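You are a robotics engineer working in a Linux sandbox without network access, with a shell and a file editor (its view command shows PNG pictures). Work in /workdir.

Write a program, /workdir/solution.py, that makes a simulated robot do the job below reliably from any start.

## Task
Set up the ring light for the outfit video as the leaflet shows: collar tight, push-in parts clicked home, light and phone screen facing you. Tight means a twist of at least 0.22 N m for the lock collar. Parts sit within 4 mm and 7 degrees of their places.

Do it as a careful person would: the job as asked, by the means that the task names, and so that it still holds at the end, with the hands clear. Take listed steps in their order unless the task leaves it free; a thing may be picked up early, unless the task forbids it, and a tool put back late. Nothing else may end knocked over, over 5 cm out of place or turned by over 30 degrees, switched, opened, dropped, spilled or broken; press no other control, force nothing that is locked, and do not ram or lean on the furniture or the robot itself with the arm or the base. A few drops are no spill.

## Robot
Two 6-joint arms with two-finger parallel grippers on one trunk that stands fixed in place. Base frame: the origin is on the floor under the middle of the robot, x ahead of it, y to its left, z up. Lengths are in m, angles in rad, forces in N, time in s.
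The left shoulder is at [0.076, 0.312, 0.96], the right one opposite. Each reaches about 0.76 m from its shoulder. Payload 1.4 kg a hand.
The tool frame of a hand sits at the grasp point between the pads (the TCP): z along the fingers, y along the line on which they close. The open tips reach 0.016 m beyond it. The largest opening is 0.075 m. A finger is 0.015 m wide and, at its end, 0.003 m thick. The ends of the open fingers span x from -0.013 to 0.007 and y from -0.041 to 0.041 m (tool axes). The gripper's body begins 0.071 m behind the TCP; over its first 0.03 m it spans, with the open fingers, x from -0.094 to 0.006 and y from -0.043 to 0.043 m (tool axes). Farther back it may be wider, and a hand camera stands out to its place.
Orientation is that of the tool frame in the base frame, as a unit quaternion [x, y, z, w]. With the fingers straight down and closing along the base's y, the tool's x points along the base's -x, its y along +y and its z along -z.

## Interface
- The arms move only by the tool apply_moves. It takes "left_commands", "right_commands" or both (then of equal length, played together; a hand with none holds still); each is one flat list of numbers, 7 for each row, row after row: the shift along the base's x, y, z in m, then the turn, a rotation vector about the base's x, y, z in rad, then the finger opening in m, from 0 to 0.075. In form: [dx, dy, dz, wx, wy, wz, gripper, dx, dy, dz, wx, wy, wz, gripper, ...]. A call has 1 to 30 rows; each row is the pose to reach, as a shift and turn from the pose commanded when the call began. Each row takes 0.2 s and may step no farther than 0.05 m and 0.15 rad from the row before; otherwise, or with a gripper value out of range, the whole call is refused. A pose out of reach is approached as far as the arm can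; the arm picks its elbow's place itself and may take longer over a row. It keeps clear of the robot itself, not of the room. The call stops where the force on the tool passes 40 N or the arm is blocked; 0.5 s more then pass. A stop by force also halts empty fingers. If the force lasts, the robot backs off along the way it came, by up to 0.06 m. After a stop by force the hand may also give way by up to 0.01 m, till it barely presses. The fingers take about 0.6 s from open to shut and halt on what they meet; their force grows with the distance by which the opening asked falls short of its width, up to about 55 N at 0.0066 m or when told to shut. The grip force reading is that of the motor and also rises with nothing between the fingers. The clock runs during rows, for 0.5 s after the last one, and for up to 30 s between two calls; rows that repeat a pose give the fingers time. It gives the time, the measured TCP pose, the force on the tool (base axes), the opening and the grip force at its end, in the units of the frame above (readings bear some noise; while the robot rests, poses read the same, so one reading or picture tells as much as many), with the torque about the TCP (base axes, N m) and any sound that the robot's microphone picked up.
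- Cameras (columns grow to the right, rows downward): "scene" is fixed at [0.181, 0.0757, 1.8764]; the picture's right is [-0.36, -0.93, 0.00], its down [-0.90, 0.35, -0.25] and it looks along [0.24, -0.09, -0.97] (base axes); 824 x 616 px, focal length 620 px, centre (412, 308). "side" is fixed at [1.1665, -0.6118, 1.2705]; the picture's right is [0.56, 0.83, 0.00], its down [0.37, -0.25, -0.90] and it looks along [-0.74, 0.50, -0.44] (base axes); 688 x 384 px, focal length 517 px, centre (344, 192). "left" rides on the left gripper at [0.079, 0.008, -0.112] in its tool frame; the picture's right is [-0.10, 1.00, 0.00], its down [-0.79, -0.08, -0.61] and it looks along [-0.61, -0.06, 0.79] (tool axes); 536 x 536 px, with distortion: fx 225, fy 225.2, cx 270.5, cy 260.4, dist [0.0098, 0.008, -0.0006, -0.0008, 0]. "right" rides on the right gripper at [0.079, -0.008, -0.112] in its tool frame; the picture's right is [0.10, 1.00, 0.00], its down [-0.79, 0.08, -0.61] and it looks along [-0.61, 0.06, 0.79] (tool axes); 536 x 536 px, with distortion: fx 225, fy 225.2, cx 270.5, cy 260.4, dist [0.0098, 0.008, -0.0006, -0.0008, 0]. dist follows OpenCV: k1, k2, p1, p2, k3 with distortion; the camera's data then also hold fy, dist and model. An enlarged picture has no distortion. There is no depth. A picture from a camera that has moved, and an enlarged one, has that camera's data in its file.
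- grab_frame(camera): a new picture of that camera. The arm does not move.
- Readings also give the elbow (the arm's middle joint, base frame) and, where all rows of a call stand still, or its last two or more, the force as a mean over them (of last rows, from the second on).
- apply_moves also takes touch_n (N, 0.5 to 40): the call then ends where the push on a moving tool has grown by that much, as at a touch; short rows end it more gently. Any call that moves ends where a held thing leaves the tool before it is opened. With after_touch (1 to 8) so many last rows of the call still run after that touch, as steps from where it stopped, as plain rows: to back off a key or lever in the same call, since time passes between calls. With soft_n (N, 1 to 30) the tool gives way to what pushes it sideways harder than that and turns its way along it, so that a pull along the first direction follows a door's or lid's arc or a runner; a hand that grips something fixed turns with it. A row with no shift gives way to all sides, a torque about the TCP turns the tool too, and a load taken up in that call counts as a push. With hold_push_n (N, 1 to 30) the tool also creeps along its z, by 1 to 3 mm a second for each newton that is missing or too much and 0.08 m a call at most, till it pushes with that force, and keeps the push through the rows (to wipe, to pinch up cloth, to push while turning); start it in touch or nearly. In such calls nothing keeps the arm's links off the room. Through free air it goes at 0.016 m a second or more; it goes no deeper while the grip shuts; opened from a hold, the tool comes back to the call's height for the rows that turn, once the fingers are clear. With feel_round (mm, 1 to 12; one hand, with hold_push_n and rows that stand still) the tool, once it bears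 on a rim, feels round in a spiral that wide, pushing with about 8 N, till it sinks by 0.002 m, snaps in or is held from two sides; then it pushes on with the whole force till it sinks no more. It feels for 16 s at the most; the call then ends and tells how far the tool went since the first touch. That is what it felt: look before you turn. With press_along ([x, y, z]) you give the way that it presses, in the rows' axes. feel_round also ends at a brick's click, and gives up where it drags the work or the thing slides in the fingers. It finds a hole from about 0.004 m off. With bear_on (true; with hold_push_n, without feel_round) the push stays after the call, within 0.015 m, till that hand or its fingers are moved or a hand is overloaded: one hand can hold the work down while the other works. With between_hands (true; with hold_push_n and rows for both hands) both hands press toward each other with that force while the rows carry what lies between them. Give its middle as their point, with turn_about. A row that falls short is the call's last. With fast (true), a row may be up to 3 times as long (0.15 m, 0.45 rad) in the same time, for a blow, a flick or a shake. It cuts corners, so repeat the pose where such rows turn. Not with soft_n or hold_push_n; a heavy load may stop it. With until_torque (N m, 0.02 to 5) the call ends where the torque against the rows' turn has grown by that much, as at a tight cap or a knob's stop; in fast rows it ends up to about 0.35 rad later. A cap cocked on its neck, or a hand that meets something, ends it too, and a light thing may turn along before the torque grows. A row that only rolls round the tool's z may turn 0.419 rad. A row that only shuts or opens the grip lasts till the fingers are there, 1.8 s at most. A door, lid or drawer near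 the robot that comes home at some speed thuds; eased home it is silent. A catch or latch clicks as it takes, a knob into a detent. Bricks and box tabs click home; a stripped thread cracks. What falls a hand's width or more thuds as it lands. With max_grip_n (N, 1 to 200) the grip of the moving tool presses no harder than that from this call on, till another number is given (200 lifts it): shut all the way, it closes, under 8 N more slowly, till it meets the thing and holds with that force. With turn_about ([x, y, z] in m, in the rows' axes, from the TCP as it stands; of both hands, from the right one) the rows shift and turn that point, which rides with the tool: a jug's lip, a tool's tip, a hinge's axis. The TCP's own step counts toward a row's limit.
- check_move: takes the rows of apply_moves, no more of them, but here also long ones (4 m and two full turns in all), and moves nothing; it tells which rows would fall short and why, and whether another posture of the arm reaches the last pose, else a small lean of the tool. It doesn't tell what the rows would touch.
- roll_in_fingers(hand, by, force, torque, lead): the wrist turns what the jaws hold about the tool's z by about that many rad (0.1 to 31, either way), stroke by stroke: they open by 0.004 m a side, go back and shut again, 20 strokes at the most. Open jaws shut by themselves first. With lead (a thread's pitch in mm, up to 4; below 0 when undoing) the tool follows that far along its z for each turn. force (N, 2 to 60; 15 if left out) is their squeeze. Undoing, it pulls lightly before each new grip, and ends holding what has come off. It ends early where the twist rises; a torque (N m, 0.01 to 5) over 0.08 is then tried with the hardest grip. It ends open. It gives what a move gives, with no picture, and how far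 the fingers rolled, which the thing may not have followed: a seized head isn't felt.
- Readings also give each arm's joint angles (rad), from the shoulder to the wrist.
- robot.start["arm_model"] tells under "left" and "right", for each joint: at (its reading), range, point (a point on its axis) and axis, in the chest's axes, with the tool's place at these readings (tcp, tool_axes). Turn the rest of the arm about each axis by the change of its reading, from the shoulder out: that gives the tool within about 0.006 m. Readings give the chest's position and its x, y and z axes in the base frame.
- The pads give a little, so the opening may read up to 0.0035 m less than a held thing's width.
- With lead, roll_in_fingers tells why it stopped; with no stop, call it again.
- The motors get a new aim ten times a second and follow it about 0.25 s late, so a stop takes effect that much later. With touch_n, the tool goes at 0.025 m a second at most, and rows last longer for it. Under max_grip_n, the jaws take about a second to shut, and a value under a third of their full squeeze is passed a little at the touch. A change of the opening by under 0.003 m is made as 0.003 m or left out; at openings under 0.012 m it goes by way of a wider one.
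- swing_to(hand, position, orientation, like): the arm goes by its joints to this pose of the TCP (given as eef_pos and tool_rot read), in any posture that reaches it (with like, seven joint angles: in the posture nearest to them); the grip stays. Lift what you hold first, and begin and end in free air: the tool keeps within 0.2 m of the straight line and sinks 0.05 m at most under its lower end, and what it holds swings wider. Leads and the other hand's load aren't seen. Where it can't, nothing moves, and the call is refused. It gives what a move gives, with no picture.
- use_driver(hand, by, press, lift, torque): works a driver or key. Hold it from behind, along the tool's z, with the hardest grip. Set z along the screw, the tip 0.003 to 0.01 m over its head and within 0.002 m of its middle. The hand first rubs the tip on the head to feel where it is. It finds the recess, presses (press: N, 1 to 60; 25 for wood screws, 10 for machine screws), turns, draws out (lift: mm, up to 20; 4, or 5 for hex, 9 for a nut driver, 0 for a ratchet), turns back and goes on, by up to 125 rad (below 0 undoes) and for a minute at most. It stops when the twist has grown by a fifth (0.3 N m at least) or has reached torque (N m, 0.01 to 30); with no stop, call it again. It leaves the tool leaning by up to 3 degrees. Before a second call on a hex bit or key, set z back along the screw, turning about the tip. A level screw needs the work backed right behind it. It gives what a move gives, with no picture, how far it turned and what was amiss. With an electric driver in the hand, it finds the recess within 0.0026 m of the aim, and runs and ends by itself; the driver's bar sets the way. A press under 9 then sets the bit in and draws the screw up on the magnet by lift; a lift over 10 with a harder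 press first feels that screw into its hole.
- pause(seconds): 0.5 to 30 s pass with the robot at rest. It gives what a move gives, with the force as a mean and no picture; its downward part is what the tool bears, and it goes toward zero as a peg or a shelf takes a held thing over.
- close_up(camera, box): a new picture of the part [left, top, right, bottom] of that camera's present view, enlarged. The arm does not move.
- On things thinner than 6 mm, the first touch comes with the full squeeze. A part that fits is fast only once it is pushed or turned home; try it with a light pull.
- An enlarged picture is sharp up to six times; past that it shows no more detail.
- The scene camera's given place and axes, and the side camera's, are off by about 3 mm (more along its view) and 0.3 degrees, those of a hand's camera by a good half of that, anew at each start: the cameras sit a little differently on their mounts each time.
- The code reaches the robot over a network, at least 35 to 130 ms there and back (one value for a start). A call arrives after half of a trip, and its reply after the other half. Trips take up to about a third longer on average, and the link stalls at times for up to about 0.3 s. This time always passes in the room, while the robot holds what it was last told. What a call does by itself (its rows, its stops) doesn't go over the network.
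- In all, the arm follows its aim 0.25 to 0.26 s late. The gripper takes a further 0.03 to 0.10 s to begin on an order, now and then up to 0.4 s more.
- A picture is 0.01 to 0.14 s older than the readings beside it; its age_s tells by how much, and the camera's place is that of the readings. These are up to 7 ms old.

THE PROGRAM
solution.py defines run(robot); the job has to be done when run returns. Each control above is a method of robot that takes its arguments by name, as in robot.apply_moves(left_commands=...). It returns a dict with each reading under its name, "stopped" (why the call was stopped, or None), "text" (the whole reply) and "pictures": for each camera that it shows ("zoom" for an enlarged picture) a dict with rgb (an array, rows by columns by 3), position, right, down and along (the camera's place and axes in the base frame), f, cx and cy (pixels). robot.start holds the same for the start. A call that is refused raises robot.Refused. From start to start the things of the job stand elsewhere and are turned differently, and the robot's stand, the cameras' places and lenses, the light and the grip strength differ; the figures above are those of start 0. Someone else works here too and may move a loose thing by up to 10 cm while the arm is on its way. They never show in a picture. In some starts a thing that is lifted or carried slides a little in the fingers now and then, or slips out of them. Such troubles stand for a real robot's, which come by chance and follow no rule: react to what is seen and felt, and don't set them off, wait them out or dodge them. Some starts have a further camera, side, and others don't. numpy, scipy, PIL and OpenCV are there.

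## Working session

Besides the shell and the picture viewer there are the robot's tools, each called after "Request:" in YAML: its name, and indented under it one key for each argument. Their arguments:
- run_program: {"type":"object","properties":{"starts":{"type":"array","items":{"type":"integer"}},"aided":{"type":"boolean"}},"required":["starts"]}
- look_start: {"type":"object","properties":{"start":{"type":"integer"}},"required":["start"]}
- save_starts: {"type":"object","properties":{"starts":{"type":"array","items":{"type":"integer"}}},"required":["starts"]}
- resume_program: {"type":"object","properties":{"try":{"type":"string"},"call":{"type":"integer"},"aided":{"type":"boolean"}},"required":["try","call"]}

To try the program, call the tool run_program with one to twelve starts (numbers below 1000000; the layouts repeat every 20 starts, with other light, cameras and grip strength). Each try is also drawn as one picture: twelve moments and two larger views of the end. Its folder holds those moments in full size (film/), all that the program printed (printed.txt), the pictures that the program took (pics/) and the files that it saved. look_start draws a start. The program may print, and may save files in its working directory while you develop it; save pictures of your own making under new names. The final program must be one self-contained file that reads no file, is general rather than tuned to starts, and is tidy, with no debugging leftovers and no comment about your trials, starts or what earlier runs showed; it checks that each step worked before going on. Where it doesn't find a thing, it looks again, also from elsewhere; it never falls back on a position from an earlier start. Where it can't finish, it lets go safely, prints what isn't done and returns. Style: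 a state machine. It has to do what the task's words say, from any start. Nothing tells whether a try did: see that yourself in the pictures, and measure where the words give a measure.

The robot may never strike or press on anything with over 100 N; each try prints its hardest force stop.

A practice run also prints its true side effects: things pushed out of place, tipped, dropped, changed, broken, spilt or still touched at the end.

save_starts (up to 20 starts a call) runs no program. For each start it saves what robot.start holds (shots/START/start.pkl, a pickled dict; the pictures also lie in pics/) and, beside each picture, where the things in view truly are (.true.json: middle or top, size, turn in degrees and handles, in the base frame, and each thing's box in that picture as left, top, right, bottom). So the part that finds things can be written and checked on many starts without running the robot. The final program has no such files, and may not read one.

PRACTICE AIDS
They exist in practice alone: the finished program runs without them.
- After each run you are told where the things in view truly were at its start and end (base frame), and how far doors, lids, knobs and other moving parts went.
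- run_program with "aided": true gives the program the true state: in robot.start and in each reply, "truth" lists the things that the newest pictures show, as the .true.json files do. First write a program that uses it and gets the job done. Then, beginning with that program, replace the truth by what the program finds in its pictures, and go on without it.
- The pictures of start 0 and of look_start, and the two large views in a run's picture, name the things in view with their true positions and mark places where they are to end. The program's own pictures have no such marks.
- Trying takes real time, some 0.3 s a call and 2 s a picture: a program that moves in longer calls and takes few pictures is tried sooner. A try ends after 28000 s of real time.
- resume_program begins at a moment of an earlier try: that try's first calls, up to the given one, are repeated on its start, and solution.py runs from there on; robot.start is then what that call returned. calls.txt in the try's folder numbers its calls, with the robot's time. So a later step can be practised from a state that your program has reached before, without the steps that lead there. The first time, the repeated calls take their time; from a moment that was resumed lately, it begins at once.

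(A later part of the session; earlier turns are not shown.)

Request:
run_program:
  starts: [20,21,22,23,24,25,26,27,28,29]
  aided: true

```text
start 20: the program ran to its end; ended at 8 s after 19 calls; force stops 0; side effects: none; picture: runs/025_start20/film.png
truly, at the start (base frame, m): light stand base middle [0.545, 0.0, 0.793], turned -90.0 degrees; shutter remote middle [0.517, -0.205, 0.755], turned 151.0 degrees; crossbar middle [0.411, 0.219, 0.749], turned -97.0 degrees; phone middle [0.485, 0.345, 0.8], turned -90.0 degrees; battery pack middle [0.351, -0.205, 0.742], turned -176.0 degrees; battery pack middle [0.424, -0.313, 0.742], turned 6.0 degrees; dimmer knob middle [0.473, -0.452, 0.729], turned 111.0 degrees; lock collar middle [0.576, -0.414, 0.737], turned 168.0 degrees; ring light middle [0.605, 0.3, 0.82], turned -90.0 degrees; phone cradle middle [0.486, 0.215, 0.768], turned -90.0 degrees; microphone middle [0.654, -0.147, 0.74], turned -107.0 degrees; microphone windshield middle [0.587, -0.349, 0.747], turned -20.0 degrees; beige felt board middle [0.505, 0.0, 0.731], turned -90.0 degrees; floral shorts middle [0.459, 0.569, 0.754], its own corners (two of the hem, then the upper outer ends) [[0.449, 0.523, 0.721], [0.578, 0.532, 0.721], [0.577, 0.636, 0.725], [0.429, 0.662, 0.722]], the middle of its top edge [0.535, 0.589, 0.721], 18% lying open
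truly, at the end (base frame, m): light stand base middle [0.545, 0.0, 0.793], turned -90.0 degrees; shutter remote middle [0.517, -0.205, 0.755], turned 151.0 degrees; crossbar middle [0.411, 0.219, 0.749], turned -97.0 degrees; phone middle [0.485, 0.345, 0.8], turned -90.0 degrees; battery pack middle [0.351, -0.205, 0.742], turned -176.0 degrees; battery pack middle [0.424, -0.313, 0.742], turned 6.0 degrees; dimmer knob middle [0.473, -0.452, 0.729], turned 111.0 degrees; lock collar middle [0.576, -0.414, 0.737], turned 168.0 degrees; ring light middle [0.605, 0.3, 0.82], turned -90.0 degrees; phone cradle middle [0.486, 0.215, 0.768], turned -90.0 degrees; microphone middle [0.654, -0.147, 0.74], turned -107.0 degrees; microphone windshield middle [0.587, -0.349, 0.747], turned -20.0 degrees; floral shorts middle [0.459, 0.569, 0.754], its own corners (two of the hem, then the upper outer ends) [[0.449, 0.523, 0.721], [0.578, 0.532, 0.721], [0.577, 0.636, 0.725], [0.429, 0.662, 0.722]], the middle of its top edge [0.535, 0.589, 0.721], 18% lying open

start 21: the program ran to its end; ended at 9 s after 19 calls; force stops 0; side effects: none; picture: runs/025_start21/film.png
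truly, at the start (base frame, m): light stand base middle [0.469, -0.177, 0.793], turned 172.0 degrees; shutter remote middle [0.732, -0.355, 0.727], turned 121.0 degrees; crossbar middle [0.317, 0.194, 0.737], turned 91.0 degrees; phone middle [0.479, 0.232, 0.8], turned -89.0 degrees; battery pack middle [0.351, -0.491, 0.742], turned -118.0 degrees; battery pack middle [0.361, -0.422, 0.742], turned -5.0 degrees; dimmer knob middle [0.515, -0.319, 0.738], turned -176.0 degrees; lock collar middle [0.554, -0.497, 0.737], turned -78.0 degrees; ring light middle [0.6, 0.189, 0.82], turned -89.0 degrees; phone cradle middle [0.481, 0.102, 0.768], turned -89.0 degrees; microphone middle [0.501, -0.54, 0.74], turned 142.0 degrees; microphone windshield middle [0.373, -0.34, 0.747], turned 131.0 degrees; beige felt board middle [0.503, -0.113, 0.731], turned -89.0 degrees
truly, at the end (base frame, m): light stand base middle [0.469, -0.177, 0.793], turned 172.0 degrees; shutter remote middle [0.732, -0.355, 0.727], turned 121.0 degrees; crossbar middle [0.317, 0.194, 0.737], turned 91.0 degrees; phone middle [0.479, 0.232, 0.8], turned -89.0 degrees; battery pack middle [0.351, -0.491, 0.742], turned -118.0 degrees; battery pack middle [0.361, -0.422, 0.742], turned -5.0 degrees; dimmer knob middle [0.515, -0.319, 0.738], turned -176.0 degrees; lock collar middle [0.554, -0.497, 0.737], turned -78.0 degrees; ring light middle [0.6, 0.189, 0.82], turned -89.0 degrees; phone cradle middle [0.481, 0.102, 0.768], turned -89.0 degrees; microphone middle [0.501, -0.54, 0.74], turned 142.0 degrees; microphone windshield middle [0.373, -0.34, 0.747], turned 131.0 degrees; floral shorts middle [0.459, 0.469, 0.754], its own corners (two of the hem, then the upper outer ends)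 [[0.449, 0.423, 0.721], [0.578, 0.432, 0.721], [0.578, 0.536, 0.725], [0.429, 0.562, 0.722]], the middle of its top edge [0.535, 0.489, 0.721], 18% lying open

start 22: the program ran to its end; ended at 9 s after 19 calls; force stops 0; side effects: none; picture: runs/025_start22/film.png
truly, at the start (base frame, m): light stand base middle [0.568, -0.028, 0.793], turned 84.0 degrees; shutter remote middle [0.518, -0.27, 0.755], turned 30.0 degrees; crossbar middle [0.363, 0.024, 0.745], turned 75.0 degrees; phone middle [0.515, 0.307, 0.8], turned -93.0 degrees; battery pack middle [0.416, -0.253, 0.742], turned -175.0 degrees; battery pack middle [0.402, -0.356, 0.742], turned 80.0 degrees; dimmer knob middle [0.326, -0.347, 0.734], turned -30.0 degrees; lock collar middle [0.509, -0.483, 0.736], turned 127.0 degrees; ring light middle [0.633, 0.256, 0.82], turned -93.0 degrees; phone cradle middle [0.509, 0.177, 0.768], turned -93.0 degrees; microphone middle [0.697, -0.26, 0.731], turned 29.0 degrees; microphone windshield middle [0.53, -0.343, 0.747], turned -74.0 degrees; beige felt board middle [0.517, -0.039, 0.731], turned -93.0 degrees
truly, at the end (base frame, m): light stand base middle [0.568, -0.028, 0.793], turned 84.0 degrees; shutter remote middle [0.518, -0.27, 0.755], turned 30.0 degrees; crossbar middle [0.363, 0.024, 0.745], turned 75.0 degrees; phone middle [0.515, 0.307, 0.8], turned -93.0 degrees; battery pack middle [0.416, -0.253, 0.742], turned -175.0 degrees; battery pack middle [0.402, -0.356, 0.742], turned 80.0 degrees; dimmer knob middle [0.326, -0.347, 0.734], turned -30.0 degrees; lock collar middle [0.509, -0.483, 0.736], turned 127.0 degrees; ring light middle [0.633, 0.256, 0.82], turned -93.0 degrees; phone cradle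 middle [0.509, 0.177, 0.768], turned -93.0 degrees; microphone middle [0.697, -0.26, 0.731], turned 29.0 degrees; microphone windshield middle [0.53, -0.343, 0.747], turned -74.0 degrees; floral shorts middle [0.459, 0.519, 0.754], its own corners (two of the hem, then the upper outer ends) [[0.449, 0.473, 0.721], [0.578, 0.482, 0.721], [0.578, 0.586, 0.725], [0.429, 0.612, 0.722]], the middle of its top edge [0.535, 0.539, 0.721], 18% lying open

start 23: the program ran to its end; ended at 8 s after 19 calls; force stops 0; side effects: none; picture: runs/025_start23/film.png
truly, at the start (base frame, m): light stand base middle [0.462, -0.145, 0.793], turned 170.0 degrees; shutter remote middle [0.53, -0.46, 0.755], turned -169.0 degrees; crossbar middle [0.372, 0.122, 0.749], turned 111.0 degrees; phone middle [0.471, 0.259, 0.8], turned -89.0 degrees; battery pack middle [0.331, -0.356, 0.74], turned -2.0 degrees; battery pack middle [0.472, -0.361, 0.742], turned 51.0 degrees; dimmer knob middle [0.644, -0.452, 0.738], turned -16.0 degrees; lock collar middle [0.361, -0.458, 0.737], turned -106.0 degrees; ring light middle [0.592, 0.217, 0.82], turned -89.0 degrees; phone cradle middle [0.474, 0.129, 0.768], turned -89.0 degrees; microphone middle [0.416, -0.522, 0.74], turned 154.0 degrees; microphone windshield middle [0.637, -0.308, 0.747], turned 170.0 degrees; beige felt board middle [0.498, -0.085, 0.731], turned -89.0 degrees; floral shorts middle [0.459, 0.469, 0.754], its own corners (two of the hem, then the upper outer ends) [[0.449, 0.423, 0.721], [0.578, 0.432, 0.721], [0.578, 0.536, 0.725], [0.429, 0.562, 0.722]], the middle of its top edge [0.535, 0.489, 0.721], 18% lying open
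truly, at the end (base frame, m): light stand base middle [0.462, -0.145, 0.793], turned 170.0 degrees; shutter remote middle [0.53, -0.46, 0.755], turned -169.0 degrees; crossbar middle [0.372, 0.122, 0.749], turned 111.0 degrees; phone middle [0.471, 0.259, 0.8], turned -89.0 degrees; battery pack middle [0.331, -0.356, 0.74], turned -2.0 degrees; battery pack middle [0.472, -0.361, 0.742], turned 51.0 degrees; dimmer knob middle [0.644, -0.452, 0.738], turned -16.0 degrees; lock collar middle [0.361, -0.458, 0.737], turned -106.0 degrees; ring light middle [0.592, 0.217, 0.82], turned -89.0 degrees; phone cradle middle [0.474, 0.129, 0.768], turned -89.0 degrees; microphone middle [0.416, -0.522, 0.74], turned 154.0 degrees; microphone windshield middle [0.637, -0.308, 0.747], turned 170.0 degrees; floral shorts middle [0.459, 0.469, 0.754], its own corners (two of the hem, then the upper outer ends) [[0.449, 0.423, 0.721], [0.578, 0.432, 0.721], [0.578, 0.536, 0.725], [0.429, 0.562, 0.722]], the middle of its top edge [0.535, 0.489, 0.721], 18% lying open

start 24: the program ran to its end; ended at 7 s after 19 calls; force stops 0; side effects: none; picture: runs/025_start24/film.png
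truly, at the start (base frame, m): light stand base middle [0.495, 0.0, 0.793], turned -90.0 degrees; shutter remote middle [0.327, -0.32, 0.755], turned -30.0 degrees; crossbar middle [0.338, 0.123, 0.748], turned 107.0 degrees; phone middle [0.435, 0.345, 0.8], turned -90.0 degrees; battery pack middle [0.414, -0.451, 0.74], turned 54.0 degrees; battery pack middle [0.497, -0.357, 0.742], turned 101.0 degrees; dimmer knob middle [0.265, -0.186, 0.729], turned -138.0 degrees; lock collar middle [0.331, -0.39, 0.737], turned -89.0 degrees; ring light middle [0.555, 0.3, 0.82], turned -90.0 degrees; phone cradle middle [0.436, 0.215, 0.768], turned -90.0 degrees; microphone middle [0.611, -0.158, 0.74], turned 170.0 degrees; microphone windshield middle [0.595, -0.288, 0.747], turned 113.0 degrees; beige felt board middle [0.455, 0.0, 0.731], turned -90.0 degrees
truly, at the end (base frame, m): light stand base middle [0.495, 0.0, 0.793], turned -90.0 degrees; shutter remote middle [0.327, -0.32, 0.755], turned -30.0 degrees; crossbar middle [0.338, 0.123, 0.748], turned 107.0 degrees; phone middle [0.435, 0.345, 0.8], turned -90.0 degrees; battery pack middle [0.414, -0.451, 0.74], turned 54.0 degrees; battery pack middle [0.497, -0.357, 0.742], turned 101.0 degrees; dimmer knob middle [0.265, -0.186, 0.729], turned -138.0 degrees; lock collar middle [0.331, -0.39, 0.737], turned -89.0 degrees; ring light middle [0.555, 0.3, 0.82], turned -90.0 degrees; phone cradle middle [0.436, 0.215, 0.768], turned -90.0 degrees; microphone middle [0.611, -0.158, 0.74], turned 170.0 degrees; microphone windshield middle [0.595, -0.288, 0.747], turned 113.0 degrees; floral shorts middle [0.409, 0.569, 0.754], its own corners (two of the hem, then the upper outer ends) [[0.399, 0.523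, 0.721], [0.528, 0.532, 0.721], [0.528, 0.636, 0.725], [0.379, 0.662, 0.722]], the middle of its top edge [0.485, 0.589, 0.721], 18% lying open

start 25: the program ran to its end; ended at 8 s after 19 calls; force stops 0; side effects: none; picture: runs/025_start25/film.png
truly, at the start (base frame, m): light stand base middle [0.585, -0.148, 0.793], turned -90.0 degrees; shutter remote middle [0.581, -0.307, 0.755], turned 82.0 degrees; crossbar middle [0.382, 0.054, 0.742], turned -91.0 degrees; phone middle [0.525, 0.197, 0.8], turned -90.0 degrees; battery pack middle [0.455, -0.293, 0.742], turned -123.0 degrees; battery pack middle [0.565, -0.528, 0.742], turned -173.0 degrees; dimmer knob middle [0.467, -0.505, 0.738], turned -50.0 degrees; lock collar middle [0.564, -0.391, 0.737], turned 167.0 degrees; ring light middle [0.645, 0.152, 0.82], turned -90.0 degrees; phone cradle middle [0.525, 0.067, 0.768], turned -90.0 degrees; microphone middle [0.516, -0.31, 0.74], turned -165.0 degrees; microphone windshield middle [0.634, -0.513, 0.747], turned 108.0 degrees; beige felt board middle [0.545, -0.148, 0.731], turned -90.0 degrees; floral shorts middle [0.509, 0.419, 0.754], its own corners (two of the hem, then the upper outer ends) [[0.499, 0.373, 0.721], [0.628, 0.382, 0.721], [0.628, 0.486, 0.725], [0.479, 0.512, 0.722]], the middle of its top edge [0.585, 0.439, 0.721], 18% lying open
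truly, at the end (base frame, m): light stand base middle [0.585, -0.148, 0.793], turned -90.0 degrees; shutter remote middle [0.581, -0.307, 0.755], turned 82.0 degrees; crossbar middle [0.382, 0.054, 0.742], turned -91.0 degrees; phone middle [0.525, 0.197, 0.8], turned -90.0 degrees; battery pack middle [0.455, -0.293, 0.742], turned -123.0 degrees; battery pack middle [0.565, -0.528, 0.742], turned -173.0 degrees; dimmer knob middle [0.467, -0.505, 0.738], turned -50.0 degrees; lock collar middle [0.564, -0.391, 0.737], turned 167.0 degrees; ring light middle [0.645, 0.152, 0.82], turned -90.0 degrees; phone cradle middle [0.525, 0.067, 0.768], turned -90.0 degrees; microphone middle [0.516, -0.31, 0.74], turned -165.0 degrees; microphone windshield middle [0.634, -0.513, 0.747], turned 108.0 degrees

start 26: the program ran to its end; ended at 9 s after 19 calls; force stops 0; side effects: none; picture: runs/025_start26/film.png
truly, at the start (base frame, m): light stand base middle [0.545, -0.15, 0.793], turned -90.0 degrees; shutter remote middle [0.494, -0.429, 0.755], turned -27.0 degrees; crossbar middle [0.396, 0.147, 0.75], turned 98.0 degrees; phone middle [0.485, 0.195, 0.8], turned -90.0 degrees; battery pack middle [0.426, -0.543, 0.742], turned -65.0 degrees; battery pack middle [0.569, -0.336, 0.742], turned -51.0 degrees; dimmer knob middle [0.373, -0.29, 0.738], turned -55.0 degrees; lock collar middle [0.441, -0.372, 0.737], turned -115.0 degrees; ring light middle [0.605, 0.15, 0.82], turned -90.0 degrees; phone cradle middle [0.486, 0.065, 0.768], turned -90.0 degrees; microphone middle [0.654, -0.502, 0.74], turned -95.0 degrees; microphone windshield middle [0.569, -0.426, 0.747], turned -3.0 degrees; beige felt board middle [0.505,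 -0.15, 0.731], turned -90.0 degrees; floral shorts middle [0.459, 0.419, 0.754], its own corners (two of the hem, then the upper outer ends) [[0.449, 0.373, 0.721], [0.578, 0.382, 0.721], [0.578, 0.486, 0.725], [0.429, 0.512, 0.722]], the middle of its top edge [0.535, 0.439, 0.721], 18% lying open
truly, at the end (base frame, m): light stand base middle [0.545, -0.15, 0.793], turned -90.0 degrees; shutter remote middle [0.494, -0.429, 0.755], turned -27.0 degrees; crossbar middle [0.396, 0.147, 0.75], turned 98.0 degrees; phone middle [0.485, 0.195, 0.8], turned -90.0 degrees; battery pack middle [0.426, -0.543, 0.742], turned -65.0 degrees; battery pack middle [0.569, -0.336, 0.742], turned -51.0 degrees; dimmer knob middle [0.373, -0.29, 0.738], turned -55.0 degrees; lock collar middle [0.441, -0.372, 0.737], turned -115.0 degrees; ring light middle [0.605, 0.15, 0.82], turned -90.0 degrees; phone cradle middle [0.486, 0.065, 0.768], turned -90.0 degrees; microphone middle [0.654, -0.502, 0.74], turned -95.0 degrees; microphone windshield middle [0.569, -0.426, 0.747], turned -3.0 degrees; floral shorts middle [0.459, 0.419, 0.754], its own corners (two of the hem, then the upper outer ends) [[0.449, 0.373, 0.721], [0.578, 0.382, 0.721], [0.578, 0.486, 0.725], [0.429, 0.512, 0.722]], the middle of its top edge [0.535, 0.439, 0.721], 18% lying open

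start 27: the program ran to its end; ended at 7 s after 19 calls; force stops 0; side effects: none; picture: runs/025_start27/film.png
truly, at the start (base frame, m): light stand base middle [0.514, 0.008, 0.793], turned 25.0 degrees; shutter remote middle [0.742, -0.155, 0.747], turned -178.0 degrees; crossbar middle [0.38, 0.299, 0.744], turned -79.0 degrees; phone middle [0.525, 0.349, 0.8], turned -90.0 degrees; battery pack middle [0.471, -0.198, 0.742], turned -168.0 degrees; battery pack middle [0.472, -0.399, 0.742], turned 60.0 degrees; dimmer knob middle [0.388, -0.17, 0.738], turned -94.0 degrees; lock collar middle [0.598, -0.309, 0.737], turned 177.0 degrees; ring light middle [0.645, 0.305, 0.82], turned -90.0 degrees; phone cradle middle [0.526, 0.219, 0.768], turned -90.0 degrees; microphone middle [0.505, -0.452, 0.735], turned 12.0 degrees; microphone windshield middle [0.659, -0.264, 0.747], turned -97.0 degrees; beige felt board middle [0.546, 0.005, 0.731], turned -90.0 degrees; floral shorts middle [0.509, 0.569, 0.754], its own corners (two of the hem, then the upper outer ends) [[0.499, 0.523, 0.721], [0.628, 0.532, 0.721], [0.628, 0.636, 0.725], [0.479, 0.662, 0.722]], the middle of its top edge [0.585, 0.589, 0.721], 18% lying open
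truly, at the end (base frame, m): light stand base middle [0.514, 0.008, 0.793], turned 25.0 degrees; shutter remote middle [0.742, -0.155, 0.747], turned -178.0 degrees; crossbar middle [0.38, 0.299, 0.744], turned -79.0 degrees; phone middle [0.525, 0.349, 0.8], turned -90.0 degrees; battery pack middle [0.471, -0.198, 0.742], turned -168.0 degrees; battery pack middle [0.472, -0.399, 0.742], turned 60.0 degrees; dimmer knob middle [0.388, -0.17, 0.738], turned -94.0 degrees; lock collar middle [0.598, -0.309, 0.737], turned 177.0 degrees; ring light middle [0.645, 0.305, 0.82], turned -90.0 degrees; phone cradle middle [0.526, 0.219, 0.768], turned -90.0 degrees; microphone middle [0.505, -0.452, 0.735], turned 12.0 degrees; microphone windshield middle [0.659, -0.264, 0.747], turned -97.0 degrees

start 28: the program ran to its end; ended at 9 s after 19 calls; force stops 0; side effects: none; picture: runs/025_start28/film.png
truly, at the start (base frame, m): light stand base middle [0.54, 0.004, 0.793], turned -91.0 degrees; shutter remote middle [0.653, -0.258, 0.755], turned 67.0 degrees; crossbar middle [0.371, 0.308, 0.75], turned -92.0 degrees; phone middle [0.488, 0.35, 0.8], turned -91.0 degrees; battery pack middle [0.518, -0.183, 0.742], turned 42.0 degrees; battery pack middle [0.447, -0.488, 0.733], turned -25.0 degrees; dimmer knob middle [0.312, -0.152, 0.729], turned 129.0 degrees; lock collar middle [0.383, -0.363, 0.737], turned 33.0 degrees; ring light middle [0.608, 0.303, 0.82], turned -91.0 degrees; phone cradle middle [0.486, 0.22, 0.768], turned -91.0 degrees; microphone middle [0.642, -0.214, 0.74], turned 0.0 degrees; microphone windshield middle [0.595, -0.374, 0.747], turned -137.0 degrees; beige felt board middle [0.5, 0.005, 0.731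], turned -91.0 degrees; floral shorts middle [0.459, 0.569, 0.754], its own corners (two of the hem, then the upper outer ends) [[0.449, 0.523, 0.721], [0.578, 0.532, 0.721], [0.578, 0.636, 0.725], [0.429, 0.662, 0.722]], the middle of its top edge [0.535, 0.589, 0.721], 18% lying open
truly, at the end (base frame, m): light stand base middle [0.54, 0.004, 0.793], turned -91.0 degrees; shutter remote middle [0.653, -0.258, 0.755], turned 67.0 degrees; crossbar middle [0.371, 0.308, 0.75], turned -92.0 degrees; phone middle [0.488, 0.35, 0.8], turned -91.0 degrees; battery pack middle [0.518, -0.183, 0.742], turned 42.0 degrees; battery pack middle [0.447, -0.488, 0.733], turned -25.0 degrees; dimmer knob middle [0.312, -0.152, 0.729], turned 129.0 degrees; lock collar middle [0.383, -0.363, 0.737], turned 33.0 degrees; ring light middle [0.608, 0.303, 0.82], turned -91.0 degrees; phone cradle middle [0.486, 0.22, 0.768], turned -91.0 degrees; microphone middle [0.642, -0.214, 0.74], turned 0.0 degrees; microphone windshield middle [0.595, -0.374, 0.747], turned -137.0 degrees; floral shorts middle [0.459, 0.569, 0.754], its own corners (two of the hem, then the upper outer ends) [[0.449, 0.523, 0.721], [0.578, 0.532, 0.721], [0.578, 0.636, 0.725], [0.429, 0.662, 0.722]], the middle of its top edge [0.535, 0.589, 0.721], 18% lying open

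start 29: the program ran to its end; ended at 7 s after 19 calls; force stops 0; side effects: none; picture: runs/025_start29/film.png
truly, at the start (base frame, m): light stand base middle [0.55, 0.063, 0.792], turned 1.0 degrees; shutter remote middle [0.342, -0.332, 0.755], turned -171.0 degrees; crossbar middle [0.365, 0.265, 0.75], turned -90.0 degrees; phone middle [0.467, 0.34, 0.8], turned -90.0 degrees; battery pack middle [0.465, -0.191, 0.742], turned 19.0 degrees; battery pack middle [0.354, -0.396, 0.742], turned 166.0 degrees; dimmer knob middle [0.478, -0.332, 0.738], turned 91.0 degrees; lock collar middle [0.579, -0.144, 0.737], turned 128.0 degrees; ring light middle [0.587, 0.296, 0.82], turned -90.0 degrees; phone cradle middle [0.468, 0.21, 0.768], turned -90.0 degrees; microphone middle [0.561, -0.382, 0.74], turned 177.0 degrees; microphone windshield middle [0.615, -0.492, 0.738], turned 157.0 degrees; beige felt board middle [0.489, -0.005, 0.731], turned -90.0 degrees; floral shorts middle [0.459, 0.569, 0.754], its own corners (two of the hem, then the upper outer ends) [[0.449, 0.523, 0.721], [0.578, 0.532, 0.721], [0.577, 0.636, 0.725], [0.429, 0.662, 0.722]], the middle of its top edge [0.535, 0.589, 0.721], 18% lying open
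truly, at the end (base frame, m): light stand base middle [0.55, 0.063, 0.792], turned 1.0 degrees; shutter remote middle [0.342, -0.332, 0.755], turned -171.0 degrees; crossbar middle [0.365, 0.265, 0.75], turned -90.0 degrees; phone middle [0.467, 0.34, 0.8], turned -90.0 degrees; battery pack middle [0.465, -0.191, 0.742], turned 19.0 degrees; battery pack middle [0.354, -0.396, 0.742], turned 166.0 degrees; dimmer knob middle [0.478, -0.332, 0.738], turned 91.0 degrees; lock collar middle [0.579, -0.144, 0.737], turned 128.0 degrees; ring light middle [0.587, 0.296, 0.82], turned -90.0 degrees; phone cradle middle [0.468, 0.21, 0.768], turned -90.0 degrees; microphone middle [0.561, -0.382, 0.74], turned 177.0 degrees; microphone windshield middle [0.615, -0.492, 0.738], turned 157.0 degrees; floral shorts middle [0.459, 0.569, 0.754], its own corners (two of the hem, then the upper outer ends) [[0.449, 0.523, 0.721], [0.578, 0.532, 0.721], [0.577, 0.636, 0.725], [0.429, 0.662, 0.722]], the middle of its top edge [0.535, 0.589, 0.721], 18% lying open
```

Request:
run_program:
  starts: [30,31,32,33,34,35,36,37,38,39]
  aided: true

```text
start 30: the program ran to its end; ended at 9 s after 19 calls; force stops 0; side effects: none; picture: runs/026_start30/film.png
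truly, at the start (base frame, m): light stand base middle [0.545, -0.05, 0.793], turned -90.0 degrees; shutter remote middle [0.57, -0.394, 0.755], turned 36.0 degrees; crossbar middle [0.414, 0.003, 0.746], turned 96.0 degrees; phone middle [0.485, 0.295, 0.8], turned -90.0 degrees; battery pack middle [0.321, -0.305, 0.738], turned 3.0 degrees; battery pack middle [0.654, -0.255, 0.742], turned 10.0 degrees; dimmer knob middle [0.386, -0.203, 0.738], turned 149.0 degrees; lock collar middle [0.46, -0.378, 0.737], turned 178.0 degrees; ring light middle [0.605, 0.25, 0.82], turned -90.0 degrees; phone cradle middle [0.486, 0.165, 0.768], turned -90.0 degrees; microphone middle [0.508, -0.473, 0.74], turned 151.0 degrees; microphone windshield middle [0.389, -0.258, 0.747], turned -69.0 degrees; beige felt board middle [0.505, -0.05, 0.731], turned -90.0 degrees; floral shorts middle [0.459, 0.519, 0.754], its own corners (two of the hem, then the upper outer ends) [[0.449, 0.473, 0.721], [0.578, 0.482, 0.721], [0.578, 0.586, 0.725], [0.429, 0.612, 0.722]], the middle of its top edge [0.535, 0.539, 0.721], 18% lying open
truly, at the end (base frame, m): light stand base middle [0.545, -0.05, 0.793], turned -90.0 degrees; shutter remote middle [0.57, -0.394, 0.755], turned 36.0 degrees; crossbar middle [0.414, 0.003, 0.746], turned 96.0 degrees; phone middle [0.485, 0.295, 0.8], turned -90.0 degrees; battery pack middle [0.321, -0.305, 0.738], turned 3.0 degrees; battery pack middle [0.654, -0.255, 0.742], turned 10.0 degrees; dimmer knob middle [0.386, -0.203, 0.738], turned 149.0 degrees; lock collar middle [0.46, -0.378, 0.737], turned 178.0 degrees; ring light middle [0.605, 0.25, 0.82], turned -90.0 degrees; phone cradle middle [0.486, 0.165, 0.768], turned -90.0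 degrees; microphone middle [0.508, -0.473, 0.74], turned 151.0 degrees; microphone windshield middle [0.389, -0.258, 0.747], turned -69.0 degrees; floral shorts middle [0.459, 0.519, 0.754], its own corners (two of the hem, then the upper outer ends) [[0.449, 0.473, 0.721], [0.578, 0.482, 0.721], [0.578, 0.586, 0.725], [0.429, 0.612, 0.722]], the middle of its top edge [0.535, 0.539, 0.721], 18% lying open

start 31: the program ran to its end; ended at 8 s after 19 calls; force stops 0; side effects: none; picture: runs/026_start31/film.png
truly, at the start (base frame, m): light stand base middle [0.506, -0.062, 0.793], turned -18.0 degrees; shutter remote middle [0.438, -0.209, 0.755], turned 170.0 degrees; crossbar middle [0.322, 0.283, 0.733], turned 89.0 degrees; phone middle [0.485, 0.345, 0.8], turned -90.0 degrees; battery pack middle [0.686, -0.267, 0.739], turned 113.0 degrees; battery pack middle [0.513, -0.308, 0.742], turned -178.0 degrees; dimmer knob middle [0.653, -0.204, 0.738], turned -158.0 degrees; lock collar middle [0.549, -0.394, 0.737], turned -122.0 degrees; ring light middle [0.605, 0.3, 0.82], turned -90.0 degrees; phone cradle middle [0.486, 0.215, 0.768], turned -90.0 degrees; microphone middle [0.316, -0.258, 0.731], turned 111.0 degrees; microphone windshield middle [0.456, -0.52, 0.738], turned 66.0 degrees; beige felt board middle [0.505, 0.0, 0.731], turned -90.0 degrees
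truly, at the end (base frame, m): light stand base middle [0.506, -0.062, 0.793], turned -18.0 degrees; shutter remote middle [0.438, -0.209, 0.755], turned 170.0 degrees; crossbar middle [0.322, 0.283, 0.733], turned 89.0 degrees; phone middle [0.485, 0.345, 0.8], turned -90.0 degrees; battery pack middle [0.686, -0.267, 0.739], turned 113.0 degrees; battery pack middle [0.513, -0.308, 0.742], turned -178.0 degrees; dimmer knob middle [0.653, -0.204, 0.738], turned -158.0 degrees; lock collar middle [0.549, -0.394, 0.737], turned -122.0 degrees; ring light middle [0.605, 0.3, 0.82], turned -90.0 degrees; phone cradle middle [0.486, 0.215, 0.768], turned -90.0 degrees; microphone middle [0.316, -0.258, 0.731], turned 111.0 degrees; microphone windshield middle [0.456, -0.52, 0.738], turned 66.0 degrees; floral shorts middle [0.459, 0.569, 0.754], its own corners (two of the hem, then the upper outer ends) [[0.449, 0.523, 0.721], [0.578, 0.532, 0.721], [0.577, 0.636, 0.725], [0.429, 0.662, 0.722]], the middle of its top edge [0.535, 0.589, 0.721], 18% lying open

start 32: the program ran to its end; ended at 9 s after 19 calls; force stops 0; side effects: none; picture: runs/026_start32/film.png
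truly, at the start (base frame, m): light stand base middle [0.49, -0.114, 0.793], turned -1.0 degrees; shutter remote middle [0.674, -0.446, 0.755], turned -144.0 degrees; crossbar middle [0.392, 0.186, 0.75], turned -89.0 degrees; phone middle [0.493, 0.262, 0.8], turned -89.0 degrees; battery pack middle [0.528, -0.334, 0.742], turned 176.0 degrees; battery pack middle [0.423, -0.251, 0.742], turned -145.0 degrees; dimmer knob middle [0.521, -0.25, 0.738], turned 119.0 degrees; lock collar middle [0.563, -0.424, 0.737], turned -44.0 degrees; ring light middle [0.614, 0.219, 0.82], turned -89.0 degrees; phone cradle middle [0.495, 0.132, 0.768], turned -89.0 degrees; microphone middle [0.336, -0.422, 0.731], turned -175.0 degrees; microphone windshield middle [0.528, -0.552, 0.738], turned -166.0 degrees; beige felt board middle [0.517, -0.082, 0.731], turned -89.0 degrees; floral shorts middle [0.459, 0.469, 0.754], its own corners (two of the hem, then the upper outer ends) [[0.449, 0.423, 0.721], [0.578, 0.432, 0.721], [0.578, 0.536, 0.725], [0.429, 0.562, 0.722]], the middle of its top edge [0.535, 0.489, 0.721], 18% lying open
truly, at the end (base frame, m): light stand base middle [0.49, -0.114, 0.793], turned -1.0 degrees; shutter remote middle [0.674, -0.446, 0.755], turned -144.0 degrees; crossbar middle [0.392, 0.186, 0.75], turned -89.0 degrees; phone middle [0.493, 0.262, 0.8], turned -89.0 degrees; battery pack middle [0.528, -0.334, 0.742], turned 176.0 degrees; battery pack middle [0.423, -0.251, 0.742], turned -145.0 degrees; dimmer knob middle [0.521, -0.25, 0.738], turned 119.0 degrees; lock collar middle [0.563, -0.424, 0.737], turned -44.0 degrees; ring light middle [0.614, 0.219, 0.82], turned -89.0 degrees; phone cradle middle [0.495, 0.132, 0.768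], turned -89.0 degrees; microphone middle [0.336, -0.422, 0.731], turned -175.0 degrees; microphone windshield middle [0.528, -0.552, 0.738], turned -166.0 degrees; floral shorts middle [0.459, 0.469, 0.754], its own corners (two of the hem, then the upper outer ends) [[0.449, 0.423, 0.721], [0.578, 0.432, 0.721], [0.578, 0.536, 0.725], [0.429, 0.562, 0.722]], the middle of its top edge [0.535, 0.489, 0.721], 18% lying open

start 33: the program ran to its end; ended at 7 s after 19 calls; force stops 0; side effects: none; picture: runs/026_start33/film.png
truly, at the start (base frame, m): light stand base middle [0.503, -0.053, 0.793], turned 10.0 degrees; shutter remote middle [0.438, -0.408, 0.755], turned 7.0 degrees; crossbar middle [0.327, 0.274, 0.75], turned -87.0 degrees; phone middle [0.426, 0.353, 0.8], turned -87.0 degrees; battery pack middle [0.504, -0.221, 0.742], turned 174.0 degrees; battery pack middle [0.35, -0.342, 0.742], turned -152.0 degrees; dimmer knob middle [0.571, -0.219, 0.738], turned 30.0 degrees; lock collar middle [0.314, -0.13, 0.737], turned 129.0 degrees; ring light middle [0.548, 0.314, 0.82], turned -87.0 degrees; phone cradle middle [0.432, 0.223, 0.768], turned -87.0 degrees; microphone middle [0.494, -0.331, 0.74], turned 57.0 degrees; microphone windshield middle [0.633, -0.313, 0.746], turned 83.0 degrees; beige felt board middle [0.461, 0.009, 0.731], turned -87.0 degrees; floral shorts middle [0.409, 0.569, 0.754], its own corners (two of the hem, then the upper outer ends) [[0.399, 0.523, 0.721], [0.528, 0.532, 0.721], [0.528, 0.636, 0.725], [0.379, 0.662, 0.722]], the middle of its top edge [0.485, 0.589, 0.721], 18% lying open
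truly, at the end (base frame, m): light stand base middle [0.503, -0.053, 0.793], turned 10.0 degrees; shutter remote middle [0.438, -0.408, 0.755], turned 7.0 degrees; crossbar middle [0.327, 0.274, 0.75], turned -87.0 degrees; phone middle [0.426, 0.353, 0.8], turned -87.0 degrees; battery pack middle [0.504, -0.221, 0.742], turned 174.0 degrees; battery pack middle [0.35, -0.342, 0.742], turned -152.0 degrees; dimmer knob middle [0.571, -0.219, 0.738], turned 30.0 degrees; lock collar middle [0.314, -0.13, 0.737], turned 129.0 degrees; ring light middle [0.548, 0.314, 0.82], turned -87.0 degrees; phone cradle middle [0.432, 0.223, 0.768], turned -87.0 degrees; microphone middle [0.494, -0.331, 0.74], turned 57.0 degrees; microphone windshield middle [0.633, -0.313, 0.746], turned 83.0 degrees; floral shorts middle [0.409, 0.569, 0.754], its own corners (two of the hem, then the upper outer ends) [[0.399, 0.523, 0.721], [0.528, 0.532, 0.721], [0.528, 0.636, 0.725], [0.379, 0.662, 0.722]], the middle of its top edge [0.485, 0.589, 0.721], 18% lying open

start 34: the program ran to its end; ended at 7 s after 19 calls; force stops 0; side effects: none; picture: runs/026_start34/film.png
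truly, at the start (base frame, m): light stand base middle [0.515, -0.021, 0.793], turned -8.0 degrees; shutter remote middle [0.419, -0.207, 0.755], turned 54.0 degrees; crossbar middle [0.415, 0.296, 0.75], turned -83.0 degrees; phone middle [0.507, 0.393, 0.8], turned -92.0 degrees; battery pack middle [0.376, -0.298, 0.742], turned -49.0 degrees; battery pack middle [0.625, -0.151, 0.742], turned 90.0 degrees; dimmer knob middle [0.415, -0.368, 0.738], turned 65.0 degrees; lock collar middle [0.559, -0.341, 0.737], turned 6.0 degrees; ring light middle [0.625, 0.344, 0.82], turned -92.0 degrees; phone cradle middle [0.503, 0.263, 0.768], turned -92.0 degrees; microphone middle [0.563, -0.495, 0.731], turned 121.0 degrees; microphone windshield middle [0.538, -0.275, 0.747], turned -124.0 degrees; beige felt board middle [0.515, 0.047, 0.731], turned -92.0 degrees
truly, at the end (base frame, m): light stand base middle [0.515, -0.021, 0.793], turned -8.0 degrees; shutter remote middle [0.419, -0.207, 0.755], turned 54.0 degrees; crossbar middle [0.415, 0.296, 0.75], turned -83.0 degrees; phone middle [0.507, 0.393, 0.8], turned -92.0 degrees; battery pack middle [0.376, -0.298, 0.742], turned -49.0 degrees; battery pack middle [0.625, -0.151, 0.742], turned 90.0 degrees; dimmer knob middle [0.415, -0.368, 0.738], turned 65.0 degrees; lock collar middle [0.559, -0.341, 0.737], turned 6.0 degrees; ring light middle [0.625, 0.344, 0.82], turned -92.0 degrees; phone cradle middle [0.503, 0.263, 0.768], turned -92.0 degrees; microphone middle [0.563, -0.495, 0.731], turned 121.0 degrees; microphone windshield middle [0.538, -0.275, 0.747], turned -124.0 degrees

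start 35: the program ran to its end; ended at 8 s after 19 calls; force stops 0; side effects: none; picture: runs/026_start35/film.png
truly, at the start (base frame, m): light stand base middle [0.496, -0.064, 0.793], turned -89.0 degrees; shutter remote middle [0.606, -0.432, 0.755], turned 43.0 degrees; crossbar middle [0.337, 0.028, 0.747], turned 82.0 degrees; phone middle [0.428, 0.28, 0.8], turned -89.0 degrees; battery pack middle [0.612, -0.272, 0.742], turned 149.0 degrees; battery pack middle [0.427, -0.492, 0.742], turned -91.0 degrees; dimmer knob middle [0.448, -0.319, 0.738], turned 74.0 degrees; lock collar middle [0.277, -0.252, 0.732], turned 154.0 degrees; ring light middle [0.549, 0.237, 0.82], turned -89.0 degrees; phone cradle middle [0.431, 0.15, 0.768], turned -89.0 degrees; microphone middle [0.34, -0.363, 0.74], turned -2.0 degrees; microphone windshield middle [0.404, -0.382, 0.747], turned 68.0 degrees; beige felt board middle [0.456, -0.065, 0.731], turned -89.0 degrees
truly, at the end (base frame, m): light stand base middle [0.496, -0.064, 0.793], turned -89.0 degrees; shutter remote middle [0.606, -0.432, 0.755], turned 43.0 degrees; crossbar middle [0.337, 0.028, 0.747], turned 82.0 degrees; phone middle [0.428, 0.28, 0.8], turned -89.0 degrees; battery pack middle [0.612, -0.272, 0.742], turned 149.0 degrees; battery pack middle [0.427, -0.492, 0.742], turned -91.0 degrees; dimmer knob middle [0.448, -0.319, 0.738], turned 74.0 degrees; lock collar middle [0.277, -0.252, 0.732], turned 154.0 degrees; ring light middle [0.549, 0.237, 0.82], turned -89.0 degrees; phone cradle middle [0.431, 0.15, 0.768], turned -89.0 degrees; microphone middle [0.34, -0.363, 0.74], turned -2.0 degrees; microphone windshield middle [0.404, -0.382, 0.747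], turned 68.0 degrees; floral shorts middle [0.409, 0.519, 0.754], its own corners (two of the hem, then the upper outer ends) [[0.399, 0.473, 0.721], [0.528, 0.482, 0.721], [0.528, 0.586, 0.725], [0.379, 0.612, 0.722]], the middle of its top edge [0.485, 0.539, 0.721], 18% lying open

start 36: the program ran to its end; ended at 8 s after 19 calls; force stops 0; side effects: none; picture: runs/026_start36/film.png
truly, at the start (base frame, m): light stand base middle [0.504, 0.057, 0.793], turned -172.0 degrees; shutter remote middle [0.483, -0.265, 0.755], turned 17.0 degrees; crossbar middle [0.415, 0.438, 0.742], turned -3.0 degrees; phone middle [0.428, 0.353, 0.8], turned -88.0 degrees; battery pack middle [0.337, -0.159, 0.742], turned -4.0 degrees; battery pack middle [0.377, -0.387, 0.742], turned -10.0 degrees; dimmer knob middle [0.496, -0.173, 0.738], turned 27.0 degrees; lock collar middle [0.539, -0.405, 0.737], turned 169.0 degrees; ring light middle [0.55, 0.311, 0.82], turned -88.0 degrees; phone cradle middle [0.432, 0.223, 0.768], turned -88.0 degrees; microphone middle [0.342, -0.28, 0.74], turned 79.0 degrees; microphone windshield middle [0.489, -0.353, 0.747], turned -67.0 degrees; beige felt board middle [0.458, 0.008, 0.731], turned -88.0 degrees
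truly, at the end (base frame, m): light stand base middle [0.504, 0.057, 0.793], turned -172.0 degrees; shutter remote middle [0.483, -0.265, 0.755], turned 17.0 degrees; crossbar middle [0.415, 0.438, 0.742], turned -3.0 degrees; phone middle [0.428, 0.353, 0.8], turned -88.0 degrees; battery pack middle [0.337, -0.159, 0.742], turned -4.0 degrees; battery pack middle [0.377, -0.387, 0.742], turned -10.0 degrees; dimmer knob middle [0.496, -0.173, 0.738], turned 27.0 degrees; lock collar middle [0.539, -0.405, 0.737], turned 169.0 degrees; ring light middle [0.55, 0.311, 0.82], turned -88.0 degrees; phone cradle middle [0.432, 0.223, 0.768], turned -88.0 degrees; microphone middle [0.342, -0.28, 0.74], turned 79.0 degrees; microphone windshield middle [0.489, -0.353, 0.747], turned -67.0 degrees; floral shorts middle [0.409, 0.619, 0.754], its own corners (two of the hem, then the upper outer ends) [[0.399, 0.573, 0.721], [0.528, 0.582, 0.721], [0.528, 0.686, 0.725], [0.379, 0.712, 0.722]], the middle of its top edge [0.485, 0.639, 0.721], 18% lying open

start 37: the program ran to its end; ended at 8 s after 19 calls; force stops 0; side effects: none; picture: runs/026_start37/film.png
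truly, at the start (base frame, m): light stand base middle [0.492, -0.043, 0.792], turned -178.0 degrees; shutter remote middle [0.672, -0.389, 0.755], turned -83.0 degrees; crossbar middle [0.433, 0.22, 0.75], turned -90.0 degrees; phone middle [0.535, 0.295, 0.8], turned -90.0 degrees; battery pack middle [0.577, -0.508, 0.738], turned -87.0 degrees; battery pack middle [0.448, -0.202, 0.742], turned 176.0 degrees; dimmer knob middle [0.366, -0.324, 0.729], turned 151.0 degrees; lock collar middle [0.725, -0.266, 0.735], turned -148.0 degrees; ring light middle [0.655, 0.25, 0.82], turned -90.0 degrees; phone cradle middle [0.536, 0.165, 0.768], turned -90.0 degrees; microphone middle [0.715, -0.33, 0.74], turned -16.0 degrees; microphone windshield middle [0.454, -0.42, 0.747], turned -50.0 degrees; beige felt board middle [0.555, -0.05, 0.731], turned -90.0 degrees
truly, at the end (base frame, m): light stand base middle [0.492, -0.043, 0.792], turned -178.0 degrees; shutter remote middle [0.672, -0.389, 0.755], turned -83.0 degrees; crossbar middle [0.433, 0.22, 0.75], turned -90.0 degrees; phone middle [0.535, 0.295, 0.8], turned -90.0 degrees; battery pack middle [0.577, -0.508, 0.738], turned -87.0 degrees; battery pack middle [0.448, -0.202, 0.742], turned 176.0 degrees; dimmer knob middle [0.366, -0.324, 0.729], turned 151.0 degrees; lock collar middle [0.725, -0.266, 0.735], turned -148.0 degrees; ring light middle [0.655, 0.25, 0.82], turned -90.0 degrees; phone cradle middle [0.536, 0.165, 0.768], turned -90.0 degrees; microphone middle [0.715, -0.33, 0.74], turned -16.0 degrees; microphone windshield middle [0.454, -0.42, 0.747], turned -50.0 degrees

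start 38: the program ran to its end; ended at 6 s after 19 calls; force stops 0; side effects: none; picture: runs/026_start38/film.png
truly, at the start (base frame, m): light stand base middle [0.535, -0.096, 0.793], turned -89.0 degrees; shutter remote middle [0.762, -0.326, 0.746], turned -93.0 degrees; crossbar middle [0.419, 0.015, 0.742], turned -87.0 degrees; phone middle [0.47, 0.248, 0.8], turned -89.0 degrees; battery pack middle [0.592, -0.476, 0.742], turned 52.0 degrees; battery pack middle [0.474, -0.413, 0.742], turned 163.0 degrees; dimmer knob middle [0.315, -0.32, 0.733], turned 93.0 degrees; lock collar middle [0.411, -0.502, 0.737], turned 112.0 degrees; ring light middle [0.591, 0.205, 0.82], turned -89.0 degrees; phone cradle middle [0.472, 0.118, 0.768], turned -89.0 degrees; microphone middle [0.533, -0.275, 0.74], turned -35.0 degrees; microphone windshield middle [0.449, -0.272, 0.747], turned 144.0 degrees; floral shorts middle [0.459, 0.469, 0.754], its own corners (two of the hem, then the upper outer ends) [[0.449, 0.423, 0.721], [0.578, 0.432, 0.721], [0.578, 0.536, 0.725], [0.429, 0.562, 0.722]], the middle of its top edge [0.535, 0.489, 0.721], 18% lying open
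truly, at the end (base frame, m): light stand base middle [0.535, -0.096, 0.793], turned -89.0 degrees; shutter remote middle [0.762, -0.326, 0.746], turned -93.0 degrees; crossbar middle [0.419, 0.015, 0.742], turned -87.0 degrees; phone middle [0.47, 0.248, 0.8], turned -89.0 degrees; battery pack middle [0.592, -0.476, 0.742], turned 52.0 degrees; battery pack middle [0.474, -0.413, 0.742], turned 163.0 degrees; dimmer knob middle [0.315, -0.32, 0.733], turned 93.0 degrees; lock collar middle [0.411, -0.502, 0.737], turned 112.0 degrees; ring light middle [0.591, 0.205, 0.82], turned -89.0 degrees; phone cradle middle [0.472, 0.118, 0.768], turned -89.0 degrees; microphone middle [0.533, -0.275, 0.74], turned -35.0 degrees; microphone windshield middle [0.449, -0.272, 0.747], turned 144.0 degrees; floral shorts middle [0.459, 0.469, 0.754], its own corners (two of the hem, then the upper outer ends) [[0.449, 0.423, 0.721], [0.578, 0.432, 0.721], [0.578, 0.536, 0.725], [0.429, 0.562, 0.722]], the middle of its top edge [0.535, 0.489, 0.721], 18% lying open

start 39: the program ran to its end; ended at 7 s after 19 calls; force stops 0; side effects: none; picture: runs/026_start39/film.png
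truly, at the start (base frame, m): light stand base middle [0.523, 0.012, 0.793], turned 7.0 degrees; shutter remote middle [0.506, -0.413, 0.755], turned -66.0 degrees; crossbar middle [0.318, 0.127, 0.733], turned 92.0 degrees; phone middle [0.485, 0.345, 0.8], turned -90.0 degrees; battery pack middle [0.657, -0.132, 0.742], turned -3.0 degrees; battery pack middle [0.594, -0.407, 0.742], turned 110.0 degrees; dimmer knob middle [0.355, -0.299, 0.738], turned -74.0 degrees; lock collar middle [0.51, -0.485, 0.728], turned 100.0 degrees; ring light middle [0.605, 0.3, 0.82], turned -90.0 degrees; phone cradle middle [0.486, 0.215, 0.768], turned -90.0 degrees; microphone middle [0.629, -0.291, 0.74], turned 96.0 degrees; microphone windshield middle [0.55, -0.175, 0.747], turned 173.0 degrees; beige felt board middle [0.505, 0.0, 0.731], turned -90.0 degrees; floral shorts middle [0.459, 0.569, 0.754], its own corners (two of the hem, then the upper outer ends) [[0.449, 0.523, 0.721], [0.578, 0.532, 0.721], [0.578, 0.636, 0.725], [0.429, 0.662, 0.722]], the middle of its top edge [0.535, 0.589, 0.721], 18% lying open
truly, at the end (base frame, m): light stand base middle [0.523, 0.012, 0.793], turned 7.0 degrees; shutter remote middle [0.506, -0.413, 0.755], turned -66.0 degrees; crossbar middle [0.318, 0.127, 0.733], turned 92.0 degrees; phone middle [0.485, 0.345, 0.8], turned -90.0 degrees; battery pack middle [0.657, -0.132, 0.742], turned -3.0 degrees; battery pack middle [0.594, -0.407, 0.742], turned 110.0 degrees; dimmer knob middle [0.355, -0.299, 0.738], turned -74.0 degrees; lock collar middle [0.51, -0.485, 0.728], turned 100.0 degrees; ring light middle [0.605, 0.3, 0.82], turned -90.0 degrees; phone cradle middle [0.486, 0.215, 0.768], turned -90.0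 degrees; microphone middle [0.629, -0.291, 0.74], turned 96.0 degrees; microphone windshield middle [0.55, -0.175, 0.747], turned 173.0 degrees; floral shorts middle [0.459, 0.569, 0.754], its own corners (two of the hem, then the upper outer ends) [[0.449, 0.523, 0.721], [0.578, 0.532, 0.721], [0.578, 0.636, 0.725], [0.429, 0.662, 0.722]], the middle of its top edge [0.535, 0.589, 0.721], 18% lying open
```

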